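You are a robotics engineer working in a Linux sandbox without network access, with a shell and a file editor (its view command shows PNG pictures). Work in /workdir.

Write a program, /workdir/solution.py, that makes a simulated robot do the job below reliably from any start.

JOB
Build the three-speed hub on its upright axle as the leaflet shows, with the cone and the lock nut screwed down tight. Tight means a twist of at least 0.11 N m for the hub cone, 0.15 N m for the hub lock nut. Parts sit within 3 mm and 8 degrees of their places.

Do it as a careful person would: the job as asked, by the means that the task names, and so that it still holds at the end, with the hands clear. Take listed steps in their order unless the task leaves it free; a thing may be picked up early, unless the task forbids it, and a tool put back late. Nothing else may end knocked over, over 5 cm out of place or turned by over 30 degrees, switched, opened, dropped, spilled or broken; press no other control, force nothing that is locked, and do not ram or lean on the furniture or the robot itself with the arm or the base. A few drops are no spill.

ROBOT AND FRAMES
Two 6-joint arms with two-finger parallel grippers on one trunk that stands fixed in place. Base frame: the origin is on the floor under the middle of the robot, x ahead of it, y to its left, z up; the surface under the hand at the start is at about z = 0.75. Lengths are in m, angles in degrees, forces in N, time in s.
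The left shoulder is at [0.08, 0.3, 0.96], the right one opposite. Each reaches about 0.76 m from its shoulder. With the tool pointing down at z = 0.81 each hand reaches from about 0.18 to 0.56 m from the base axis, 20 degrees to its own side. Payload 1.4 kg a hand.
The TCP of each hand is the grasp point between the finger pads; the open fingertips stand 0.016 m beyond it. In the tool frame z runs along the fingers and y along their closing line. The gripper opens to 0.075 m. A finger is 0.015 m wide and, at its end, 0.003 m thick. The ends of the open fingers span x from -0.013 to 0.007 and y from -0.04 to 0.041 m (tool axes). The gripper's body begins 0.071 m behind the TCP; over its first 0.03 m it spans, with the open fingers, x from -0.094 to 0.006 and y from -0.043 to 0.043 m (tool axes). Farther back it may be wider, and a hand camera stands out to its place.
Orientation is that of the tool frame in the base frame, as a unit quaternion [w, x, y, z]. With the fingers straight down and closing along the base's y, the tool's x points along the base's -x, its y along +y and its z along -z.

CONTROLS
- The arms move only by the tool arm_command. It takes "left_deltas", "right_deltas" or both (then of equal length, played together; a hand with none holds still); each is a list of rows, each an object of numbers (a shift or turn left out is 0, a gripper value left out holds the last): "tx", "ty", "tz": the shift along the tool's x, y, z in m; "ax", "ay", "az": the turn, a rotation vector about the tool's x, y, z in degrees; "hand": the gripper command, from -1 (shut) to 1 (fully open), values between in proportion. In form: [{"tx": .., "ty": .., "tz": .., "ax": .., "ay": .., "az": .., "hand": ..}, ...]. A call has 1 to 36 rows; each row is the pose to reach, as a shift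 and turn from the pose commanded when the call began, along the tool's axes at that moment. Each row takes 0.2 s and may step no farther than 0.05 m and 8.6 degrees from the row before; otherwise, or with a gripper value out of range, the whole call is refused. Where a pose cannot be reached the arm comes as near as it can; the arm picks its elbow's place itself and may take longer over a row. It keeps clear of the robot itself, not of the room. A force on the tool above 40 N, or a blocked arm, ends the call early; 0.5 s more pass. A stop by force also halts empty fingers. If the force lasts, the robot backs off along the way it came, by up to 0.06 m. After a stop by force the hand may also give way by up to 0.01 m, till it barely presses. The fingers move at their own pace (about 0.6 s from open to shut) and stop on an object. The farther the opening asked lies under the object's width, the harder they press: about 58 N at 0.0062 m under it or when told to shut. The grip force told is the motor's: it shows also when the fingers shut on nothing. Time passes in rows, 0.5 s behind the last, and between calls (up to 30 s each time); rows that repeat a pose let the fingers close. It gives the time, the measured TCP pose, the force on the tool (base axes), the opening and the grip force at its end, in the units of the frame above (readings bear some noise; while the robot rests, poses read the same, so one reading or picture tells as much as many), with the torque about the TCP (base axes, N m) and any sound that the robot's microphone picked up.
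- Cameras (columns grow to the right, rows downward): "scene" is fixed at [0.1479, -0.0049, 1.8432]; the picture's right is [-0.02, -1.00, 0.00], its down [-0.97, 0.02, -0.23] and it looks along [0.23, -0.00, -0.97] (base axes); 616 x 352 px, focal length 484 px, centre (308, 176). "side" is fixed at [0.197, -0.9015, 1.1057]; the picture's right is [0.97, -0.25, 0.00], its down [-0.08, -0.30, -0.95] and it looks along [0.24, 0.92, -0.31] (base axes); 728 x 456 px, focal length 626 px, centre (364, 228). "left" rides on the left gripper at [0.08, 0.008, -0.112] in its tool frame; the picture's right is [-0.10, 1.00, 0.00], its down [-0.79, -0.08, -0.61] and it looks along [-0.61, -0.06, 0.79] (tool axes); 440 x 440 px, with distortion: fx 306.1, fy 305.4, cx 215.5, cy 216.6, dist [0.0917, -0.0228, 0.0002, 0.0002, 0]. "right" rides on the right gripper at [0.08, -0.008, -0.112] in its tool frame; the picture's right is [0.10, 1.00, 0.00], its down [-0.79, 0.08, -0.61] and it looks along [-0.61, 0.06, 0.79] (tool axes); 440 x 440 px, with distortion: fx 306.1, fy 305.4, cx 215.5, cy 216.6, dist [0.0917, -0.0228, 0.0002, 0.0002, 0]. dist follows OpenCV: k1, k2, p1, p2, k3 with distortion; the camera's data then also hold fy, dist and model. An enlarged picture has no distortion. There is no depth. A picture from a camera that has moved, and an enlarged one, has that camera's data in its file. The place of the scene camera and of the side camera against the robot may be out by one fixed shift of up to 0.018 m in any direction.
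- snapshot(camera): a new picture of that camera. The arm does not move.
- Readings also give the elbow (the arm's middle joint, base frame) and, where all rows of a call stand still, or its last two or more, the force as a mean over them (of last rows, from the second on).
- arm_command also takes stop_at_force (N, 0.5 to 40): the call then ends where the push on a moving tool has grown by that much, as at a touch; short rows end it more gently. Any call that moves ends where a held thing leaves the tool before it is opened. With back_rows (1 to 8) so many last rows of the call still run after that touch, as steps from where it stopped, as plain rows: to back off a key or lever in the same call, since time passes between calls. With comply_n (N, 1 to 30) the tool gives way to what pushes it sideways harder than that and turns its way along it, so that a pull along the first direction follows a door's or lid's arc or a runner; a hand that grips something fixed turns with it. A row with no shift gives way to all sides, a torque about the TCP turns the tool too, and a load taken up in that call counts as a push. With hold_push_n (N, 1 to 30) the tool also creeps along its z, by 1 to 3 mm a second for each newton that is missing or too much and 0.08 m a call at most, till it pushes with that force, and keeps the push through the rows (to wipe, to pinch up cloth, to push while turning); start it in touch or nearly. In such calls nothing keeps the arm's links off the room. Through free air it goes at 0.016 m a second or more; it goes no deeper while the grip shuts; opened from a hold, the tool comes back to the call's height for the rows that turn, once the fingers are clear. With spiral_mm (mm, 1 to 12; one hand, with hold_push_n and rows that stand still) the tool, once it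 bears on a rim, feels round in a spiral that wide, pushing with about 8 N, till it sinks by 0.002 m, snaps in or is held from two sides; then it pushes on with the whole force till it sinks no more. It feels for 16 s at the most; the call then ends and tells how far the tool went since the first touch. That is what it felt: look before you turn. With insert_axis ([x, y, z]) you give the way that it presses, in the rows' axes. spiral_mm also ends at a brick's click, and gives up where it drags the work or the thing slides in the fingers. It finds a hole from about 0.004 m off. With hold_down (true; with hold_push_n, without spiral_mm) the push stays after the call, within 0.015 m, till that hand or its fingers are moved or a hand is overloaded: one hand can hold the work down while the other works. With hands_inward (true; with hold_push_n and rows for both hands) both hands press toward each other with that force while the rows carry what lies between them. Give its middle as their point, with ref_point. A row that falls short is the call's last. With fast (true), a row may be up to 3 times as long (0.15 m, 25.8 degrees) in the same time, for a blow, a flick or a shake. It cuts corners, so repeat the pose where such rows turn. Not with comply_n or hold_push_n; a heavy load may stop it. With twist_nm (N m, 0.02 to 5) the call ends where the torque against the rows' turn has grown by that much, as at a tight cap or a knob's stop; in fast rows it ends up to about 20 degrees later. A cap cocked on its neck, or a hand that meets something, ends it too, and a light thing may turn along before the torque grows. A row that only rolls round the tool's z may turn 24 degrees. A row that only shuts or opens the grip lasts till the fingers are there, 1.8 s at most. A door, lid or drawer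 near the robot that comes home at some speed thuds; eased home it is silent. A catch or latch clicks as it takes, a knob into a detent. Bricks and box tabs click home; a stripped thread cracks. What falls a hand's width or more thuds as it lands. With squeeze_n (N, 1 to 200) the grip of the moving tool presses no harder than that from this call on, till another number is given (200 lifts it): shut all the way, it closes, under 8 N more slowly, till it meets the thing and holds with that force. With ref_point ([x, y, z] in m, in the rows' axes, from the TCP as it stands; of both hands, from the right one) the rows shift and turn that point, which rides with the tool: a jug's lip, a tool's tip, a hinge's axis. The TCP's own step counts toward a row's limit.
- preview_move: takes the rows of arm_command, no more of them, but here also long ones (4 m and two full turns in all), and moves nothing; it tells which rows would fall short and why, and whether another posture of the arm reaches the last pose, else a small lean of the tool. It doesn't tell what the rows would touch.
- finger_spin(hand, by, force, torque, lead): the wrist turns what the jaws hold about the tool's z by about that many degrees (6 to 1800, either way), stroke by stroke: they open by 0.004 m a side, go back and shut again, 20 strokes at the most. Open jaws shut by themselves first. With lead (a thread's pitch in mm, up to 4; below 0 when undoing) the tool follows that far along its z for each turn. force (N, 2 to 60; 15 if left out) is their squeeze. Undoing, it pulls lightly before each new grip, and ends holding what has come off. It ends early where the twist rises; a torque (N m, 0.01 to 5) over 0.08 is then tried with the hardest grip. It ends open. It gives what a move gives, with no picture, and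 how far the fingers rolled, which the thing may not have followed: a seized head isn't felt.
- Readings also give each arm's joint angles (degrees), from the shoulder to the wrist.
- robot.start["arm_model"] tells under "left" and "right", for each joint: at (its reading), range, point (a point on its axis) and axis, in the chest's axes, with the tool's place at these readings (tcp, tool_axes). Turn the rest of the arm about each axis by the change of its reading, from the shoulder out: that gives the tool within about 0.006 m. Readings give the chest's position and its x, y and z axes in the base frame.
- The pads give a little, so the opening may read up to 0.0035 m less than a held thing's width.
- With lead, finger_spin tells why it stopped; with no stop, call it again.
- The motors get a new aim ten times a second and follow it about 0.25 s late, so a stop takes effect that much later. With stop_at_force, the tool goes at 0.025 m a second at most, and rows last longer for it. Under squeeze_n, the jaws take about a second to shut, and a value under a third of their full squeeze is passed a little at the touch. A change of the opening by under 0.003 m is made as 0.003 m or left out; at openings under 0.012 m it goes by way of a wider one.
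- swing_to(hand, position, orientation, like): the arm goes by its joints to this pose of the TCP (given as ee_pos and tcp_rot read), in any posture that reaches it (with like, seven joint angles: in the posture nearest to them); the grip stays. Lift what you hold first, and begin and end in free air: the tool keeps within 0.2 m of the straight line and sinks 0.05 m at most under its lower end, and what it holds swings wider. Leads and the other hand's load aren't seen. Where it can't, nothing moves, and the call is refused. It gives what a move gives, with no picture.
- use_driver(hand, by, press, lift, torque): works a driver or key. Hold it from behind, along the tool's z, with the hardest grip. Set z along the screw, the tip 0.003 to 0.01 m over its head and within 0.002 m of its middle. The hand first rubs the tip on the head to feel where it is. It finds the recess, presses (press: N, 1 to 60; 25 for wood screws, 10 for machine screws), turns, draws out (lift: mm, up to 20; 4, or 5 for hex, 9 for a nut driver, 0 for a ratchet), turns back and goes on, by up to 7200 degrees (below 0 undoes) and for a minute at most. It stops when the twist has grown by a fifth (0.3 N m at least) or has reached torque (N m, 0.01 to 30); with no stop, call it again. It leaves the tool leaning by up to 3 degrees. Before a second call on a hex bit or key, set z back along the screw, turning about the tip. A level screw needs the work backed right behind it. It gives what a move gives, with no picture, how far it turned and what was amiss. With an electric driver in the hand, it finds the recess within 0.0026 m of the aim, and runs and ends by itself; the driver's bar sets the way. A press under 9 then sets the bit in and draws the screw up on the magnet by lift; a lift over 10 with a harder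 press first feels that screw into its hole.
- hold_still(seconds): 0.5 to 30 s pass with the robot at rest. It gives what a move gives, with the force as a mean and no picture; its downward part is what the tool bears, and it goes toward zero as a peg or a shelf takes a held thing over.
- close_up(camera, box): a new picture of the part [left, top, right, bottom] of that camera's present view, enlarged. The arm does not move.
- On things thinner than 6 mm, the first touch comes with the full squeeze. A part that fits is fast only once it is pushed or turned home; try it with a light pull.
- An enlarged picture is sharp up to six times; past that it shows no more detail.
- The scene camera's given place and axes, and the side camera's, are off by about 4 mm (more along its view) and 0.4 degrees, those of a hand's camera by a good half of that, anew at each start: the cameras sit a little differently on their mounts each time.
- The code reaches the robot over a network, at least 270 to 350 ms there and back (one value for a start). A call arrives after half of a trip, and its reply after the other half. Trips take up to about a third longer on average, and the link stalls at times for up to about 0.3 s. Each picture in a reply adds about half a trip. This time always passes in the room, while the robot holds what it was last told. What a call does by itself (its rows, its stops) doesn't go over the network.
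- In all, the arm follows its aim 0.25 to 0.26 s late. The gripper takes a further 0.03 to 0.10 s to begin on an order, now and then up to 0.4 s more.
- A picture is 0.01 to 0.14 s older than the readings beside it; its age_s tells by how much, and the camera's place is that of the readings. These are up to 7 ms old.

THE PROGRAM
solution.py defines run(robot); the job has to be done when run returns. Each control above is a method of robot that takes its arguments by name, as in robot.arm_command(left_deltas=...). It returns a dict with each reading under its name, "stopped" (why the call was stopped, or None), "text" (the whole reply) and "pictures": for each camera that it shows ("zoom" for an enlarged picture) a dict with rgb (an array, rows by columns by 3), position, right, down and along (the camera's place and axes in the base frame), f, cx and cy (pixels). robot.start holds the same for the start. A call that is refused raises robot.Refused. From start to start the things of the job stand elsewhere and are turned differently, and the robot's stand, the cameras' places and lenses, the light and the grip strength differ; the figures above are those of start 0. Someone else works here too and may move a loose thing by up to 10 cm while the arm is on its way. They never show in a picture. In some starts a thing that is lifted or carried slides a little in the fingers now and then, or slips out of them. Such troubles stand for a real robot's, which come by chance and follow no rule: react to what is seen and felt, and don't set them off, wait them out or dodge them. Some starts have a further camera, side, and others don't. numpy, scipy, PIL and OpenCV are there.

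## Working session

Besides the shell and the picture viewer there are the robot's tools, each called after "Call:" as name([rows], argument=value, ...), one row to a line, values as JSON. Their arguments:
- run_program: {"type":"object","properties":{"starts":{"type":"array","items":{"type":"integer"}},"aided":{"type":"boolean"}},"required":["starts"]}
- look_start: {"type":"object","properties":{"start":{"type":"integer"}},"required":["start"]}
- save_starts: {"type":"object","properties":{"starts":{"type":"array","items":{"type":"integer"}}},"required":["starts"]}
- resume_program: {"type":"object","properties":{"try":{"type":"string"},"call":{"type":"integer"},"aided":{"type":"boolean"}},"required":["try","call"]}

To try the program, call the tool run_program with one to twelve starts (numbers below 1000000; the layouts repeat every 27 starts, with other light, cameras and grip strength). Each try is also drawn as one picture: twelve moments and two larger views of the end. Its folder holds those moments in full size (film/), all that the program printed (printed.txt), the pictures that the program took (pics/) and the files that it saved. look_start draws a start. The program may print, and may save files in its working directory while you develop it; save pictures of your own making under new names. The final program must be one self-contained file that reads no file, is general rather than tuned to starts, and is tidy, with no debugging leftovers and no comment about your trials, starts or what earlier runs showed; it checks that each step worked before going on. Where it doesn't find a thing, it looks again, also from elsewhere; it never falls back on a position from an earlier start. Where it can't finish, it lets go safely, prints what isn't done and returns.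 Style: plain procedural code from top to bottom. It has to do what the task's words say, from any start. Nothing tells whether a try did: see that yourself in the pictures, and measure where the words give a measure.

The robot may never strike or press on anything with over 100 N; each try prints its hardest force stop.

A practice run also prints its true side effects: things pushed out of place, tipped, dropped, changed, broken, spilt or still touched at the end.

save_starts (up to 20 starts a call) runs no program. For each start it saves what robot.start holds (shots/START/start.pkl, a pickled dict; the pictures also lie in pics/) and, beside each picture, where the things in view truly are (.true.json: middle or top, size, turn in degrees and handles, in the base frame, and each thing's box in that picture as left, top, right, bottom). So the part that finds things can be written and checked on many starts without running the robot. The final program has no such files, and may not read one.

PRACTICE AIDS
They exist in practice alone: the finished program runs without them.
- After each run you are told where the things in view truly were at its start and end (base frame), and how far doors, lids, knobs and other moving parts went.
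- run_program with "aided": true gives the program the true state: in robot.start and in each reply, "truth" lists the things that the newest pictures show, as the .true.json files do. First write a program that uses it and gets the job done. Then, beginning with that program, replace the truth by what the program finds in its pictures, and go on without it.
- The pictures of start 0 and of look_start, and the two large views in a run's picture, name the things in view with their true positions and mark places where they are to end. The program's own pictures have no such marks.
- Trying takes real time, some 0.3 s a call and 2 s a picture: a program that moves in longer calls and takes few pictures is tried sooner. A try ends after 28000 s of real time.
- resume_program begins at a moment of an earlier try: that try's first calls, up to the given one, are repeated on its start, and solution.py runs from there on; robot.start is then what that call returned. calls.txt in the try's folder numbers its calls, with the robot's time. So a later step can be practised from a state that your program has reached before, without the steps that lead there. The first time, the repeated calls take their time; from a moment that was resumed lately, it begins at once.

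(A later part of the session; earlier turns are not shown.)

```bash
cd /workdir && cat src/d_arm.py src/e_room.py
```

```text
# ---------------------------------------------------------------- the arms

JOINTS = [0, 1, 3, 4, 5, 6]
WIDEST = 75.0
# An arm's flaws: six joint offsets, two sag factors, its base's shift and tilt, its hand's shift and turn.
USUAL_FLAWS = np.r_[np.zeros(6), 1, 1, np.zeros(5), 1.5, 0, 2.3, np.zeros(3)]
FLAW_SPREAD = np.r_[1, 1, 1, 1.5, 2.5, 2.5, 0.3, 0.3, 2.5, 2.5, 2.5, 0.8, 0.8, 1, 1, 1, 0.3, 0.3, 0.3]
SAG = np.array([(0, 1.6, 1.5, 0, 0, 0), (0, 0, 0, 4.4, 4.4, 0)]) / 1000  # degrees per mm of lever: arm, wrist


def tool_pose(place, yaw, pitch):
    """The fingers close level and point down, leaning by pitch toward the heading yaw."""
    return pose(place) @ spin(yaw) @ pose(turn=(0, 180 - pitch, 0))


def pitch_of(T):
    return np.degrees(np.arctan2(T[:3, 2] @ toward(yaw_of(T)), -T[2, 2]))


def make_arm(robot, side):
    model = robot.start["arm_model"][side]
    chest = np.eye(4)
    chest[:3, :3], chest[:3, 3] = np.transpose(robot.start["chest axes"]), np.multiply(robot.start["chest position"], 1000)
    home = pose(np.multiply(model["tcp"], 1000), Rotation.from_matrix(np.transpose(model["tool_axes"])).as_rotvec(degrees=True))
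    arm = SimpleNamespace(robot=robot, side=side, outward=1 if side == "left" else -1, home=chest @ home,
                          rest=np.array(model["at"])[JOINTS], limits=np.array(model["range"])[JOINTS],
                          points=apply(chest, np.array(model["point"])[JOINTS] * 1000),
                          axes=unit(np.array(model["axis"])[JOINTS]) @ chest[:3, :3].T,
                          flaws=USUAL_FLAWS, opening=WIDEST, width=WIDEST, held=None, grip=None, adrift=True,
                          bias=np.eye(4), post=None)
    arm.stated_mount = inverse(arm.home) @ make_view(robot.start["pictures"][side]).stated
    arm.mount = arm.stated_mount.copy()
    arm.read = arm.command = arm.home
    arm.aim = true_pose(arm, arm.home)
    return arm


def forward(arm, joints):
    """The tool's pose at these joint angles, and its change for each joint (per radian)."""
    turns = Rotation.from_rotvec(arm.axes * (joints - arm.rest)[:, None], degrees=True).as_matrix()
    R, t, axes, points = np.eye(3), np.zeros(3), [], []
    for turn, axis, point in zip(turns, arm.axes, arm.points):
        axes.append(R @ axis)
        points.append(R @ point + t)
        R = R @ turn
        t = points[-1] - R @ point
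    T = np.eye(4)
    T[:3, :3], T[:3, 3] = R @ arm.home[:3, :3], R @ arm.home[:3, 3] + t
    return T, np.c_[np.cross(axes, T[:3, 3] - np.array(points)), axes].T


def room_left(arm, joints):
    """How many degrees the joints are from the nearest limit or from a straight elbow."""
    return min((joints - arm.limits[:, 0]).min(), (arm.limits[:, 1] - joints).min(), joints[2] - 22)


def solve_joints(arm, T, joints=None):
    """Joint angles for a tool pose, and their room to the limits (below 0: out of reach)."""
    joints = np.r_[bearing(arm, T[:3, 3]), arm.rest[1:]] if joints is None else joints.copy()
    scale = np.r_[np.full(3, 0.005), np.ones(3)]
    for _ in range(25):
        now, slopes = forward(arm, joints)
        error = np.r_[T[:3, 3] - now[:3, 3], cv2.Rodrigues(T[:3, :3] @ now[:3, :3].T)[0].ravel()] * scale
        if np.abs(error).max() < 2e-5:
            return joints, room_left(arm, joints)
        slopes = slopes * scale[:, None]
        step = np.degrees(slopes.T @ np.linalg.solve(slopes @ slopes.T + 1e-5 * np.eye(6), error))
        joints += step * min(1, 25 / np.abs(step).max())
    return joints, -90.0


def bend(arm, joints, flaws):
    """How far the joints truly are from their readings: fixed offsets and the sag under the arm's weight."""
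    T, slopes = forward(arm, joints)
    levers = slopes[2] + np.cross(slopes[3:].T, T[:3, :3] @ (-35, 0, -90))[:, 2]
    return flaws[:6] - flaws[6:8] @ SAG * levers


def end_flaws(arm, flaws):
    return pose(arm.points[0] + flaws[8:11], (*flaws[11:13], 0)) @ pose(-arm.points[0]), pose(flaws[13:16], flaws[16:])


def flawed_pose(arm, joints, flaws):
    base, hand = end_flaws(arm, flaws)
    return base @ forward(arm, joints + bend(arm, joints, flaws))[0] @ hand


def true_pose(arm, read):
    return flawed_pose(arm, solve_joints(arm, read)[0], arm.flaws)


def command_for(arm, T, near=None):
    """The pose to command so that the tool truly gets to T, with its joint angles and their room to the limits."""
    base, hand = end_flaws(arm, arm.flaws)
    joints, spare = solve_joints(arm, inverse(base) @ T @ inverse(hand), near)
    told = joints - bend(arm, joints - bend(arm, joints, arm.flaws), arm.flaws)
    return forward(arm, told)[0], joints, min(spare, room_left(arm, told))


def reaches(arm, T, margin=3.0):
    return command_for(arm, T)[2] >= margin


def bearing(arm, point):
    return heading(np.subtract(point[:2], arm.points[0, :2]))


def extent(arm, point):
    return np.linalg.norm(np.subtract(point[:2], arm.points[0, :2]))


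def take_readings(arm, reply):
    w, x, y, z = reply[arm.side + "_tcp_rot"]
    arm.read = pose(np.multiply(reply[arm.side + "_ee_pos"], 1000), Rotation.from_quat([x, y, z, w]).as_rotvec(degrees=True))
    arm.width = reply[arm.side + "_width"] * 1000
    arm.reply = reply


def tool_now(arm):
    return true_pose(arm, arm.read)


def between(arm, A, B, step=30.0, turn=6.0):
    """Poses from A (left out) to B, on an arc round the arm's base."""
    base = pose(arm.points[0])
    angles = bearing(arm, A[:3, 3]), bearing(arm, B[:3, 3])
    first, last = (spin(-angle) @ inverse(base) @ T for angle, T in zip(angles, (A, B)))
    change, swing = difference(last, first), angles[1] - angles[0]
    length = np.hypot(np.linalg.norm(change[:3]), np.radians(swing) * max(extent(arm, A[:3, 3]), extent(arm, B[:3, 3])))
    count = int(np.ceil(max(length / step, (np.linalg.norm(change[3:]) + abs(swing)) / turn, 1)))
    return [base @ spin(angles[0] + swing * share) @ nudged(first, change * share) for share in np.arange(1, count + 1) / count]


def follow(arm, poses, opening=None, **options):
    """Runs the tool through true poses, a row each. Tells whether it got to the end unstopped."""
    joints = None
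    for first in range(0, len(poses), 36):
        rows = []
        for T in poses[first:first + 36]:
            command, joints, _ = command_for(arm, T, joints)
            step = inverse(arm.command) @ command
            rows.append(dict(zip(("tx", "ty", "tz", "ax", "ay", "az"), np.r_[step[:3, 3] / 1000, turn_of(step)].tolist())))
            if opening is not None:
                rows[-1]["hand"] = float(np.clip(2 * opening / WIDEST - 1, -1, 1))
        try:
            reply = arm.robot.arm_command(**{arm.side + "_deltas": rows}, **options)
        except arm.robot.Refused as refusal:
            raise Trouble(f"the {arm.side} arm refused a move: {refusal}") from refusal
        take_readings(arm, reply)
        arm.opening = arm.opening if opening is None else opening
        if reply["stopped"] or "out of reach" in reply["text"]:
            arm.command, arm.aim, arm.adrift = arm.read, tool_now(arm), True
            if arm.held and "left the tool" in (reply["stopped"] or ""):
                part, arm.held = arm.held, None
                part.pose = arm.aim @ arm.grip
                raise Lost(part, "slipped out of the fingers")
            return False
        arm.command, arm.aim = command, T
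    return True


def move(arm, goal, step=20.0, settle=2, **options):
    return follow(arm, between(arm, arm.aim, goal, step) + [goal] * settle, **options)


def set_fingers(arm, opening, **options):
    follow(arm, [arm.aim] * 2, opening, **options)


def regain_command(arm):
    """Makes the commanded pose known exactly by naming it outright. For free air only."""
    command = command_for(arm, arm.aim)[0]
    x, y, z, w = Rotation.from_matrix(command[:3, :3]).as_quat().tolist()
    try:
        take_readings(arm, arm.robot.swing_to(hand=arm.side, position=(command[:3, 3] / 1000).tolist(), orientation=[w, x, y, z]))
        arm.command, arm.adrift = command, False
    except arm.robot.Refused:
        pass


# ---------------------------------------------------------------- the hand cameras

def placed(arm, picture):
    """A view that knows the tool's and the camera's true poses."""
    view = make_view(picture)
    view.arm, view.read = arm, view.stated @ inverse(arm.stated_mount)
    view.tool = true_pose(arm, view.read)
    view.eye = view.tool @ arm.mount
    view.hand = (gripper_solids(arm.width, 0.8), inverse(arm.mount))
    return view


def snapshot(arm):
    return placed(arm, arm.robot.snapshot(camera=arm.side)["pictures"][arm.side])


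def close_up(arm, point, field, eye=None):
    """An enlarged picture, about field millimetres wide, round a point of the room."""
    lens = arm.robot.start["pictures"][arm.side]
    size = lens["rgb"].shape[0]
    x, y, depth = apply(inverse(tool_now(arm) @ arm.mount if eye is None else eye), point)
    half = np.clip(field / 2 * lens["f"] / max(depth, 50), size / 12, size / 2)
    middle = np.array([x, y]) / max(depth, 50)
    middle = middle * (1 + lens["dist"][0] * (middle @ middle)) * lens["f"] + (lens["cx"], lens["cy"])
    middle = np.clip(middle, half, size - half)
    return placed(arm, arm.robot.close_up(camera=arm.side, box=np.r_[middle - half, middle + half].tolist())["pictures"]["zoom"])


def viewpoint(arm, point, yaw, pitch, distance, rise=-0.3):
    """The tool pose from which the camera sees a point at that distance; rise is its place in the picture's height."""
    T = tool_pose((0, 0, 0), yaw, pitch)
    return pose(point - apply(T @ arm.mount, unit(np.array([0, rise, 1.0])) * distance)) @ T
# ---------------------------------------------------------------- keeping clear of things

TABLE = 750.0
TRUNK = (convex(box((-400, 174), (-700, 700), (0, 862))), *(convex(prism(62, 860, 1020) + (70, y, 0)) for y in (300, -300)))
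FINGER_STEPS = [(16, -7, 2.8), (-12, -24, 7.5), (-40, -42, 19), (-62, -94, 26), (-71, -94, 26)]  # z, front x, thickness
GRIPPERS = {}


def gripper_solids(width, grown=0.0):
    """The fingers, body, wrist and camera as convex solids in the tool's frame."""
    key = (round(width * 2) / 2, grown)
    if key not in GRIPPERS:
        solids = []
        for sign in (1, -1):
            levels = [box((front - grown, 6 + grown), sign * np.array([key[0] / 2 - grown, key[0] / 2 + thick + grown]), [z + grown])
                      for z, front, thick in FINGER_STEPS]
            solids += [np.r_[lower, upper] for lower, upper in zip(levels, levels[1:])]
        wide = max(45, key[0] / 2 + 26)
        solids += [box((-10, 8), (-wide, wide), (-80, -64)), box((-94, -78), (-wide, wide), (-80, -64)),
                   box((-94, 8), (-46, 46), (-101, -68)), box((-100, -10), (-42, 42), (-275, -101))]
        if not grown:
            solids += [box((-10, 80), (-14, 14), (-137, -114)), apply(pose((80, 0, -112), (0, -37.5, 0)), box((-12, 12), (-20, 20), (-22, 1)))]
        GRIPPERS[key] = tuple(convex(corners) for corners in solids)
    return GRIPPERS[key]


def obstacles(job, arm, without=None, other_at=None):
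    """Points on all that the arm has to keep clear of."""
    points = [job.fixed_points]
    points += [apply(part.pose, part.kind.studs) for part in job.parts if part is not arm.held and part is not without]
    other = other_arm(job, arm)
    for solid in gripper_solids(other.width):
        halfway = (solid.corners[:, None] + solid.corners[None])[np.triu_indices(len(solid.corners))] / 2
        points.append(apply(other.aim if other_at is None else other_at, halfway))
    return np.concatenate(points)


def other_arm(job, arm):
    return job.arms[1] if arm is job.arms[0] else job.arms[0]


def clearance(job, T, solids, points, floor=True):
    """About how far solids that ride on the tool at pose T stay from the points, the walls and the table."""
    local = apply(inverse(T), points)
    local = local[np.linalg.norm(local - (-10, 0, -90), axis=1) < 240]
    corners = apply(T, np.concatenate([solid.corners for solid in solids]))
    gaps = [distance_to(solid, local).min() for solid in solids if len(local)] + [distance_to(wall, corners).min() for wall in job.walls + job.leaflet]
    return min(gaps + [corners[:, 2].min() - TABLE if floor else 50.0])


def riding_solids(arm):
    load = () if arm.held is None else (convex(apply(arm.grip, prism(arm.held.kind.radius, 0, arm.held.kind.height) + (arm.held.kind.middle, 0, 0))),)
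    return gripper_solids(arm.width if arm.held else max(arm.width, arm.opening)) + load


def lifted(arm, T, height, within):
    """T raised to a height and drawn in toward the arm's base as far as needed."""
    out = pose((0, 0, max(0, height - T[2, 3]))) @ T
    inward = pose(-10 * toward(bearing(arm, T[:3, 3])))
    while extent(arm, out[:3, 3]) > 150 and (extent(arm, out[:3, 3]) > within or not reaches(arm, out, 3)):
        out = inward @ out
    return out


def plan_route(job, arm, start, goal):
    """Corner poses of the lowest way to the goal that is in reach and clear, or None."""
    solids, points = riding_solids(arm), obstacles(job, arm)
    ends = [(T, clearance(job, T, solids, points)) for T in (start, goal)]
    lowest = min(start[2, 3], goal[2, 3])
    for margin in (14, 6):
        for within in (1000, 330):
            for height in [lowest] + [z for z in (830, 870, 910, 950, 990, 1030) if z > lowest + 5]:
                corners = [start, lifted(arm, start, height, within), lifted(arm, goal, height, within), goal]
                joints = None
                for T in (T for A, B in zip(corners, corners[1:]) for T in between(arm, A, B, 10, 4)):
                    needed = min([margin] + [gap - 1.5 + np.linalg.norm((T - end)[:3, 3] * (0.2, 0.2, 0.02)) for end, gap in ends])
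                    _, joints, spare = command_for(arm, T, joints)
                    if spare < 0.5 or clearance(job, T, solids, points) < needed:
                        break
                else:
                    return corners
    return None


def travel(job, arm, goal, settle=2):
    """Takes the tool to a pose through free air."""
    corners = plan_route(job, arm, arm.aim, goal)
    if corners is None:
        raise Trouble(f"the {arm.side} arm has no clear way")
    rows = []
    for A, B in zip(corners, corners[1:]):
        if np.abs(difference(A, B)).max() > 0.5:
            rows += between(arm, A, B, 25 if arm.held else 35, 7.5) + [B]
    if not follow(arm, rows + [goal] * settle):
        raise Trouble(f"the {arm.side} arm was stopped on its way: {arm.reply['stopped']}")


def parking_pose(arm):
    return tool_pose(arm.points[0] * (1, 1, 0) + (270, 0, 980), 0, 15)


def park(job, arm):
    if np.abs(difference(arm.aim, parking_pose(arm))).max() > 3:
        travel(job, arm, parking_pose(arm), settle=1)
    if arm.adrift:
        regain_command(arm)
```

```bash
cd /workdir && cat src/f_survey.py src/g_search.py
```

```text
# ---------------------------------------------------------------- learning the arms' errors from the fingers and the stand

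def grey_of(view):
    """The tint that a grey thing has in this camera, taken from the gripper's body in a whole picture."""
    return np.median(tints(view)[400:430, 150:280, :2].reshape(-1, 2), 0)


def find_fingers(arm):
    """Measures where the camera truly sits against the open fingers."""
    rims, frame = finger_rims(arm.width)
    views = [snapshot(arm)]
    views += [close_up(arm, apply(views[0].tool, (6, sign * (arm.width / 2 + 4), 2)), 50, views[0].eye) for sign in (1, -1)]
    for view in views:
        view.eye = arm.stated_mount
    spread = (3, 3, 3, 0.05, 0.05, 0.05)
    rough = locate(views[:1], rims, frame, spread, reach=5, widths=(1, 0.5), bare=True)[0]
    fine, found = locate(views[1:], rims, rough, spread, widths=(0.7, 0.35, 0.17, 0.1), bare=True)
    return frame @ inverse(fine) @ arm.stated_mount, found


def spot_stand(view, grey):
    """The middle of the stand's blue foot, roughly, or None."""
    tint = tints(view)[..., :2] - grey
    blue = cv2.morphologyEx(((tint[..., 0] < -0.13) & (tint[..., 1] < -0.13)).astype(np.uint8), cv2.MORPH_CLOSE, np.ones((9, 9)))
    count, labels, stats, _ = cv2.connectedComponentsWithStats(blue)
    for k in 1 + np.argsort(-stats[1:count, cv2.CC_STAT_AREA])[:3]:
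        points = on_level(view, np.argwhere(labels == k)[:, ::-1], TABLE + 5)
        low, high = np.percentile(points[:, :2], (1, 99), axis=0)
        if (high - low > (50, 70)).all() and (high - low < 170).all():
            return pose((*(low + high) / 2, TABLE))
    return None


def fit_flaws(job):
    """Fits both arms' flaws and the stand's place to all sightings of the stand."""
    spread = np.r_[30, 30, 1, FLAW_SPREAD, FLAW_SPREAD]

    def unpack(x):
        return pose((*job.stand[:2, 3] + x[:2], TABLE), (0, 0, x[2])), dict(zip(("right", "left"), x[3:].reshape(2, -1) + USUAL_FLAWS))

    def misfit(x):
        stand, flaws = unpack(x)
        errors = [difference(inverse(flawed_pose(arm, joints, flaws[arm.side]) @ arm.mount) @ stand, seen)
                  for arm, joints, seen in job.sightings]
        return np.r_[np.ravel(np.array(errors) / (0.7, 0.7, 0.7, 0.15, 0.15, 0.15)), x / spread]

    result = least_squares(misfit, np.zeros(len(spread)), x_scale=spread, max_nfev=4)
    job.stand, flaws = unpack(result.x)
    for arm in job.arms:
        arm.flaws = flaws[arm.side]
        arm.aim = true_pose(arm, arm.command)
    return result.fun[:6 * len(job.sightings)].reshape(-1, 6)


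def sight_stand(job, arm, reach):
    """Looks at the stand and notes where the camera sees it."""
    view = snapshot(arm)
    guess = spot_stand(view, arm.grey) if reach > 20 else job.stand
    if guess is None:
        return False
    spread = (reach, reach, reach, 3, 3, 3)
    rough, found = max((locate([view], STAND + AXLE, guess @ spin(turn), spread, reach, widths=(6, 3, 1.5, 1)) for turn in ((-3, 0, 3) if reach > 8 else (0,))),
                       key=lambda fit: fit[1])
    near = close_up(arm, apply(rough, (0, 0, 45)), 210, view.eye)
    fine, found = locate([near], STAND + AXLE, rough, spread, widths=(1.5, 0.7, 0.4))
    if found < 0.5:
        return False
    job.stand = pose((*fine[:2, 3], TABLE)) if job.stand is None else job.stand
    job.sightings.append((arm, solve_joints(arm, near.read)[0], inverse(near.eye) @ fine))
    return True


def calibrate(job):
    for arm in job.arms:
        arm.grey = grey_of(make_view(arm.robot.start["pictures"][arm.side]))
        arm.aim = pose((0, 0, 50)) @ arm.aim
        regain_command(arm)
        park(job, arm)
    for arm in job.arms:
        fits = [find_fingers(arm)]
        for heading_off, pitch in ((32, 20), (45, 20), (20, 25), (32, 8), (32, 35)):
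            place = arm.points[0] * (1, 1, 0) + 290 * toward(-arm.outward * heading_off) + (0, 0, 990)
            travel(job, arm, tool_pose(place, -arm.outward * heading_off, pitch))
            fits.append(find_fingers(arm))
            arm.mount = max(fits, key=lambda fit: fit[1])[0]
            if sight_stand(job, arm, 25):
                break
        else:
            raise Trouble("the stand is nowhere to be seen")
        fit_flaws(job)
        job.fixed_points = apply(job.stand, studs(STAND + AXLE))
        target = apply(job.stand, (0, 0, 30))
        for turn, pitch, distance in ((-30, 20, 300), (-40, 45, 300), (0, 42, 290), (35, 42, 300), (30, 20, 280), (0, 10, 330)):
            yaw = bearing(arm, target) + turn
            poses = (viewpoint(arm, target, yaw, pitch + more, distance, -0.4) for more in range(0, 30, 5))
            goal = next((T for T in poses if reaches(arm, T) and plan_route(job, arm, arm.aim, T)), None)
            if goal is not None:
                travel(job, arm, goal)
                if sight_stand(job, arm, 12):
                    fit_flaws(job)
        park(job, arm)
# ---------------------------------------------------------------- telling parts from the wood

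WOOD = np.array([0.20, 0.32], np.float32)
# For each colour: its tint against the wood, and the least and the most that it stands out.
COLOURS = {"brass": ((0.08, 0.6), 0, 2), "grey": ((-0.2, -0.3), 0, 0.7), "blue": ((-0.34, -0.68), 0.55, 2),
           "green": ((-0.9, 0.1), 0.4, 3), "red": ((0.66, -0.2), 0.3, 3)}
KINDS = list({kind.name: kind for kind in ORDER}.values())


def against_wood(view):
    """Each pixel's tint less that of the wood round it, and how far apart the two are."""
    tint = (tints(view)[..., :2] - view.arm.grey).astype(np.float32)
    coarse = cv2.resize(tint, (55, 55), interpolation=cv2.INTER_AREA)
    wood = np.broadcast_to(WOOD, coarse.shape)
    for blur, within in ((25, 0.18), (8, 0.12), (5, 0.1)):
        like = (np.linalg.norm((coarse - wood) * (1.5, 1), axis=2, keepdims=True) < within).astype(np.float32)
        wood = (cv2.GaussianBlur(coarse * like, (0, 0), blur) + 0.01 * wood) / (cv2.GaussianBlur(like, (0, 0), blur)[..., None] + 0.01)
    tint = tint - cv2.resize(wood, tint.shape[1::-1])
    return tint, np.linalg.norm(tint * (1.5, 1), axis=2)


def silhouette(view, shape, T, shrink=1):
    """The pixels that a shape or a tuple of convex solids covers at pose T (camera frame)."""
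    mask = np.zeros((view.rgb.shape[0] // shrink, view.rgb.shape[1] // shrink), np.uint8)

    def pixels(points):
        return (((to_pixels(view, apply(T, points)) + 0.5) / shrink - 0.5).clip(-3000, 3000) * 8).round().astype(np.int32)

    for piece in shape:
        if isinstance(shape, tuple):
            cv2.fillConvexPoly(mask, cv2.convexHull(pixels(piece.corners)), 1, shift=3)
        else:
            for z in np.linspace(piece["low"], piece["high"], 2 + int((piece["high"] - piece["low"]) / 1.5)):
                cv2.fillPoly(mask, [pixels(np.c_[loop, np.full(len(loop), z)]) for loop in piece["loops"]], 1, shift=3)
    return mask


def grown(mask, radius):
    return cv2.dilate(mask.astype(np.uint8), cv2.getStructuringElement(cv2.MORPH_ELLIPSE, (2 * int(radius) + 1,) * 2))


def colour_map(tint, apart, colour):
    """For each pixel: 1 if it has a part's colour, 0 if it is wood, a little for any other colour."""
    middle, least, most = COLOURS[colour]
    alike = (tint @ unit(np.array(middle)) > 0.8 * np.linalg.norm(tint, axis=2)) & (apart > least) & (apart < most)
    return np.clip((apart - 0.08) / 0.1, 0, 1) * np.where(alike, 1.0, 0.25)


def known_pixels(job, view, margin):
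    """The pixels that show the gripper, the stand, the leaflet or a part already found, widened by margin millimetres."""
    back, size = inverse(view.eye), np.array(view.rgb.shape[1::-1])
    mask = silhouette(view, gripper_solids(view.arm.width, 2.5)[:-1], inverse(view.arm.mount))
    for shape, T in [(STAND + AXLE, job.stand), (job.leaflet, np.eye(4))] + [(part.kind.shape, part.pose) for part in job.parts]:
        depth = max((back @ T)[2, 3], 200) if isinstance(shape, list) else 400
        if isinstance(shape, tuple) or (np.abs(to_pixels(view, (back @ T)[:3, 3]) - size / 2) < size / 2 + 170 * view.f / depth).all():
            mask |= grown(silhouette(view, shape, back @ T), 1 + margin * view.f / depth)
    return mask > 0


def slide(view, kind, at, maps):
    """Slides a kind's silhouette over the picture. Returns how well it fills a patch of its colour, and the pose there."""
    like, odd, free = maps
    T = inverse(view.eye) @ at
    inside = silhouette(view, kind.shape, T, 4)
    ring = grown(inside, 2 + view.f / T[2, 3]) - grown(inside, 1)
    if not inside.any():
        return 0.0, at
    x, y, w, h = cv2.boundingRect(ring | inside)

    def total(image, mask):
        return cv2.filter2D(image, -1, mask[y:y + h, x:x + w].astype(np.float32), borderType=cv2.BORDER_CONSTANT)

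    seen = total(free, inside)
    fill = total(like * free, inside) / np.maximum(seen, 0.75 * inside.sum()) - total(odd * free, ring) / np.maximum(total(free, ring), 1)
    row, column = np.unravel_index(fill.argmax(), fill.shape)
    shift = 4 * np.array([column - x - w // 2, row - y - h // 2])
    return fill.max(), pose(on_level(view, to_pixels(view, T[:3, 3]) + shift, TABLE) - at[:3, 3]) @ at


def fit_lying(view, kind, at, reach, screens):
    """Fits a part that lies near a pose, whichever way it is turned. Returns its pose and the share of its edges found."""
    spread = (reach, reach, 1, 0.3, 0.3, 5 if kind.period else 0.01)
    fits = [locate([view], kind.shape, at, spread, reach, screens)]
    if kind.period:
        back, middle = inverse(view.eye), pose((kind.middle, 0, 0))
        turned = [fits[0][0] @ middle @ spin(turn) @ inverse(middle) for turn in np.arange(7.5, kind.period - 3, 7.5)]
        turned.sort(key=lambda T: -edge_score(view, kind.shape, back @ T))
        fits += [locate([view], kind.shape, T, spread, 2, screens) for T in turned[:1 + int(kind.period // 120)]]
    T, found = max(fits, key=lambda fit: fit[1])
    return pose(T[:3, 3], (0, 0, heading(T[:, 0]))), found


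def identify(job, view):
    """The best match between a kind of part and something unknown in an enlarged picture, as a part with its score."""
    tint, apart = against_wood(view)
    free, odd = (cv2.resize(image.astype(np.float32), None, fx=0.25, fy=0.25, interpolation=cv2.INTER_AREA)
                 for image in (~known_pixels(job, view, 1.5), apart > 0.16))
    likes = {colour: cv2.resize(colour_map(tint, apart, colour).astype(np.float32), free.shape[::-1], interpolation=cv2.INTER_AREA)
             for colour in COLOURS}
    guesses = []
    for kind in KINDS:
        middle = on_level(view, np.array(view.rgb.shape[1::-1]) / 2, TABLE + kind.height / 2) * (1, 1, 0) + UP * TABLE
        poses = [pose(middle, (0, 0, yaw)) @ pose((-kind.middle, 0, 0)) for yaw in (range(0, kind.period, 15) if kind in (PAWL, CLUTCH) else [0])]
        guesses.append((*max((slide(view, kind, T, (likes[kind.colour], odd, free)) for T in poses), key=lambda guess: guess[0]), kind))
    parts = []
    for fill, at, kind in sorted(guesses, key=lambda guess: -guess[0])[:4]:
        if fill > 0.2:
            T, found = fit_lying(view, kind, at, 3, screens_near(job, at[:3, 3]))
            T[2, 3] = TABLE
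            parts.append(SimpleNamespace(kind=kind, pose=T, score=found * (0.5 + 0.5 * fill), fitted=False, done=False, base=None, seat=None, fill=fill, found=found))
    note("identify", view, sorted(parts, key=lambda part: -part.score))
    return max(parts, key=lambda part: part.score, default=None)


# ---------------------------------------------------------------- searching the table

CELL = 5
CELLS = np.stack(np.meshgrid(np.arange(170, 900, CELL), np.arange(-660, 661, CELL), [TABLE], indexing="ij"), -1)[:, :, 0]
LEAFLET = np.r_[box((-3, 250), (-220, 220), (0,)), box((110, 150), (-220, 220), (270,))]


def within_table(job, points):
    return ((points[..., :2] > job.table[0]) & (points[..., :2] < job.table[1])).all(-1)


def map_room(job, wood, looked):
    """Takes the table's edges from where wood was seen, and the leaflet from the wide patch behind the stand without any."""
    solid = cv2.morphologyEx(wood.astype(np.uint8), cv2.MORPH_OPEN, np.ones((5, 5)))
    xs, ys = CELLS[solid.sum(1) > 12, 0, 0], CELLS[0, solid.sum(0) > 12, 1]
    if len(xs) and len(ys):
        job.table = np.array([(xs.min(), ys.min()), (xs.max(), ys.max())])
        left, back = max(ys.max(), 400), max(xs.max(), 760)
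        job.walls = TRUNK + (convex(box((-400, 2000), (left, 2000), (0, 2000))), convex(box((back, 2000), (-2000, 2000), (0, 2000))))
    offsets = np.stack(np.meshgrid(*[np.arange(-250, 251, CELL)] * 2, indexing="ij"), -1)
    behind_stand, best = (CELLS[..., 0] > job.stand[0, 3] + 70) & (np.abs(CELLS[..., 1] - job.stand[1, 3]) < 250), 1.35
    for yaw in range(-20, 21, 2):
        depth, side = offsets @ toward(yaw)[:2], np.abs(offsets @ toward(yaw + 90)[:2])
        inside = (depth > 0) & (depth < 80) & (side < 210)
        around = (depth > -30) & (depth < 80) & (side < 240) & ~inside
        score = behind_stand * sum(cv2.filter2D(image.astype(np.float32), -1, np.float32(mask / mask.sum()), borderType=cv2.BORDER_CONSTANT)
                                   for image, mask in ((looked & ~wood, inside), (wood, around)))
        if score.max() > best:
            best, foot = score.max(), pose(CELLS.reshape(-1, 3)[score.argmax()], (0, 0, yaw))
            job.leaflet = (convex(apply(foot, LEAFLET)),)
            job.foot = foot, best


def wood_cells(view, apart, gripper):
    """The cells of the table that a picture shows as bare wood, and those that it shows at all."""
    local = apply(inverse(view.eye), CELLS)
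    pixels, near = to_pixels(view, local), (local[..., 2] > 50) & (np.linalg.norm(local, axis=2) < 700)
    plain = (apart < 0.11) & (np.linalg.norm((tints(view)[..., :2] - view.arm.grey - WOOD) * (1.5, 1), axis=2) < 0.22)
    plain &= grown(cv2.erode(np.uint8(apart > 0.16), np.ones((2, 2))), 3) == 0
    return (near & (sample(np.float32(image & ~gripper), pixels) > 0.9) for image in (plain, np.ones_like(plain)))


def odd_patches(job, view, apart, gripper):
    """The places and widths of patches on the table that are neither wood nor anything known, the largest first."""
    rows, columns = np.indices(apart.shape)
    odd = (apart > 0.16) & ~known_pixels(job, view, 5) & within_table(job, on_level(view, np.dstack([columns, rows]), TABLE))
    odd = cv2.morphologyEx(cv2.morphologyEx(odd.astype(np.uint8), cv2.MORPH_OPEN, np.ones((2, 2))), cv2.MORPH_CLOSE, np.ones((5, 5)))
    count, labels, stats, _ = cv2.connectedComponentsWithStats(odd)
    cut = grown(gripper, 2) > 0
    cut[:3] = cut[:, :3] = cut[:, -3:] = True
    patches = []
    for k in 1 + np.argsort(-stats[1:count, cv2.CC_STAT_AREA]):
        place = on_level(view, stats[k, :2] + stats[k, 2:4] / 2, TABLE + 8)
        scale = apply(inverse(view.eye), place)[2] / view.f
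        area, width = stats[k, cv2.CC_STAT_AREA] * scale ** 2, stats[k, 2:4].max() * scale
        if area > max(45, 0.1 * width ** 2) and width < 190 and np.linalg.norm(place - view.eye[:3, 3]) < 580 and not cut[labels == k].any():
            patches.append((place, width))
    return patches


def middle_of(part):
    return apply(part.pose, (part.kind.middle, 0, 0))


def name_patch(job, arm, place, width):
    """Enlarges a patch and notes the parts in it. Tells whether there were any."""
    view, count = close_up(arm, place, 1.3 * width + 25), len(job.parts)
    while (part := identify(job, view)) is not None and part.score > 0.44:
        rivals = [other for other in job.parts if not other.fitted
                  and np.linalg.norm((middle_of(other) - middle_of(part))[:2]) < 0.7 * (other.kind.radius + part.kind.radius)]
        if any(other.score >= part.score for other in rivals):
            break
        job.parts = [other for other in job.parts if all(other is not rival for rival in rivals)] + [part]
        note("FOUND", part.kind.name, middle_of(part)[:2], heading(part.pose[:, 0]), part.score)
    return len(job.parts) > count


def lookouts(arm):
    """Poses high above the table from which the arm can look over it."""
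    poses = [tool_pose(arm.points[0] * (1, 1, 0) + reach * toward(yaw) + (0, 0, 1000), yaw, pitch) for reach in range(170, 471, 60)
             for yaw in arm.outward * np.arange(-75, 61, 15) for pitch in (-12, 0, 12, 24)]
    return [T for T in poses if 170 < T[0, 3] < 530 and arm.outward * T[1, 3] > 0 and reaches(arm, T, 5)]


def in_sight(arm, T, cells, screens):
    """Which cells the camera sees from near by and past the shut fingers and the screens, with the tool at T."""
    eye = T @ arm.mount
    local = apply(inverse(eye), cells)
    across, down = np.abs(local[:, 0]) / np.maximum(local[:, 2], 1), local[:, 1] / np.maximum(local[:, 2], 1)
    seen = (np.linalg.norm(local, axis=1) < 530) & (across < 0.62) & (down > -0.62) & (down < np.minimum(0.3, 1.3 * across - 0.24))
    seen[seen] = ~covered(screens, cells[seen], eye[:3, 3])
    return seen


def tall_things(job):
    solids = [apply(job.stand, prism(10, 0, AXLE_TIP)), apply(job.stand, box((-22, 22), (-26, 26), (0, 20)))]
    solids += [apply(part.pose, prism(part.kind.radius, 0, part.kind.height)) for part in job.parts if part.pose[2, 3] + part.kind.height > TABLE + 20]
    return tuple(convex(corners) for corners in solids) + job.leaflet


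def taken_cells(job):
    """The cells under and close round the stand, the leaflet and the parts already found."""
    taken = (np.abs(apply(inverse(job.stand), CELLS)[..., :2]) < (42, 62)).all(2)
    for solid in job.leaflet:
        taken |= distance_to(solid, CELLS.reshape(-1, 3) + 5 * UP).reshape(taken.shape) < 8
    for part in job.parts:
        taken |= np.linalg.norm((CELLS - middle_of(part))[..., :2], axis=2) < part.kind.radius + 7
    return taken


def go_to_lookout(job, weights, least):
    """Moves the arm that can see most of the weighted cells for the shortest way. Returns it, or None if none sees enough."""
    cells, weights, screens = CELLS[weights > 0], weights[weights > 0], tall_things(job)
    stride, options = 1 + len(cells) // 1200, []
    for arm in job.arms:
        other = other_arm(job, arm)
        for T in arm.lookouts:
            gain = stride * weights[::stride] @ in_sight(arm, T, cells[::stride], screens)
            way = np.linalg.norm(difference(T, arm.aim) * (1, 1, 1, 4, 4, 4))
            if gain > least and way > 50:
                options.append((gain / (600 + way + np.linalg.norm(difference(parking_pose(other), other.aim)[:3])), arm, T))
    for _, arm, T in sorted(options, key=lambda option: -option[0]):
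        if clearance(job, T, gripper_solids(0), job.fixed_points) > 15:
            make_room(job, arm, T)
            if arm.opening:
                set_fingers(arm, 0, squeeze_n=200)
            if plan_route(job, arm, arm.aim, T):
                travel(job, arm, T)
                return arm
    return None


def missing(job):
    return [kind for kind in KINDS if sum(part.kind is kind for part in job.parts) < sum(other is kind for other in ORDER)]


def search(job, near=None, mapping=False):
    """Looks over the table, or the part of it near a point, for parts not yet found; with mapping, also for its edges."""
    area = (np.abs(CELLS[..., 1] - job.stand[1, 3]) < 500) & (CELLS[..., 0] < 770)
    area &= True if near is None else np.linalg.norm(CELLS[..., :2] - near[:2], axis=2) < 135
    wood, looked, tries, puzzles = np.zeros_like(area), np.zeros_like(area), np.zeros(area.shape), []
    for _ in range(30 if near is None else 6):
        unknown = area & ~wood & ~taken_cells(job) & (within_table(job, CELLS) | (mapping & ~looked))
        unknown = cv2.morphologyEx(unknown.astype(np.uint8), cv2.MORPH_OPEN, np.ones((2, 2))) > 0
        if not missing(job):
            unknown &= mapping & ~looked
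        arm = go_to_lookout(job, unknown * 0.3 ** tries, 2 if missing(job) else 400)
        if arm is None:
            break
        view = snapshot(arm)
        apart, gripper = against_wood(view)[1], silhouette(view, gripper_solids(arm.width, 2.5)[:-1], inverse(arm.mount)) > 0
        bare, shown = wood_cells(view, apart, gripper)
        wood, looked = wood | bare, looked | shown
        tries += in_sight(arm, arm.aim, CELLS.reshape(-1, 3), tall_things(job)).reshape(area.shape)
        if mapping:
            map_room(job, wood, looked)
        note("scan", job, view, wood, looked, unknown)
        done = []
        while missing(job):
            patches = [(place, width) for place, width in odd_patches(job, view, apart, gripper)
                       if sum(np.linalg.norm(place - other) < 15 for other in puzzles + 2 * done) < 2]
            if not patches:
                break
            done.append(patches[0][0])
            if not name_patch(job, arm, *patches[0]):
                puzzles.append(patches[0][0])
```

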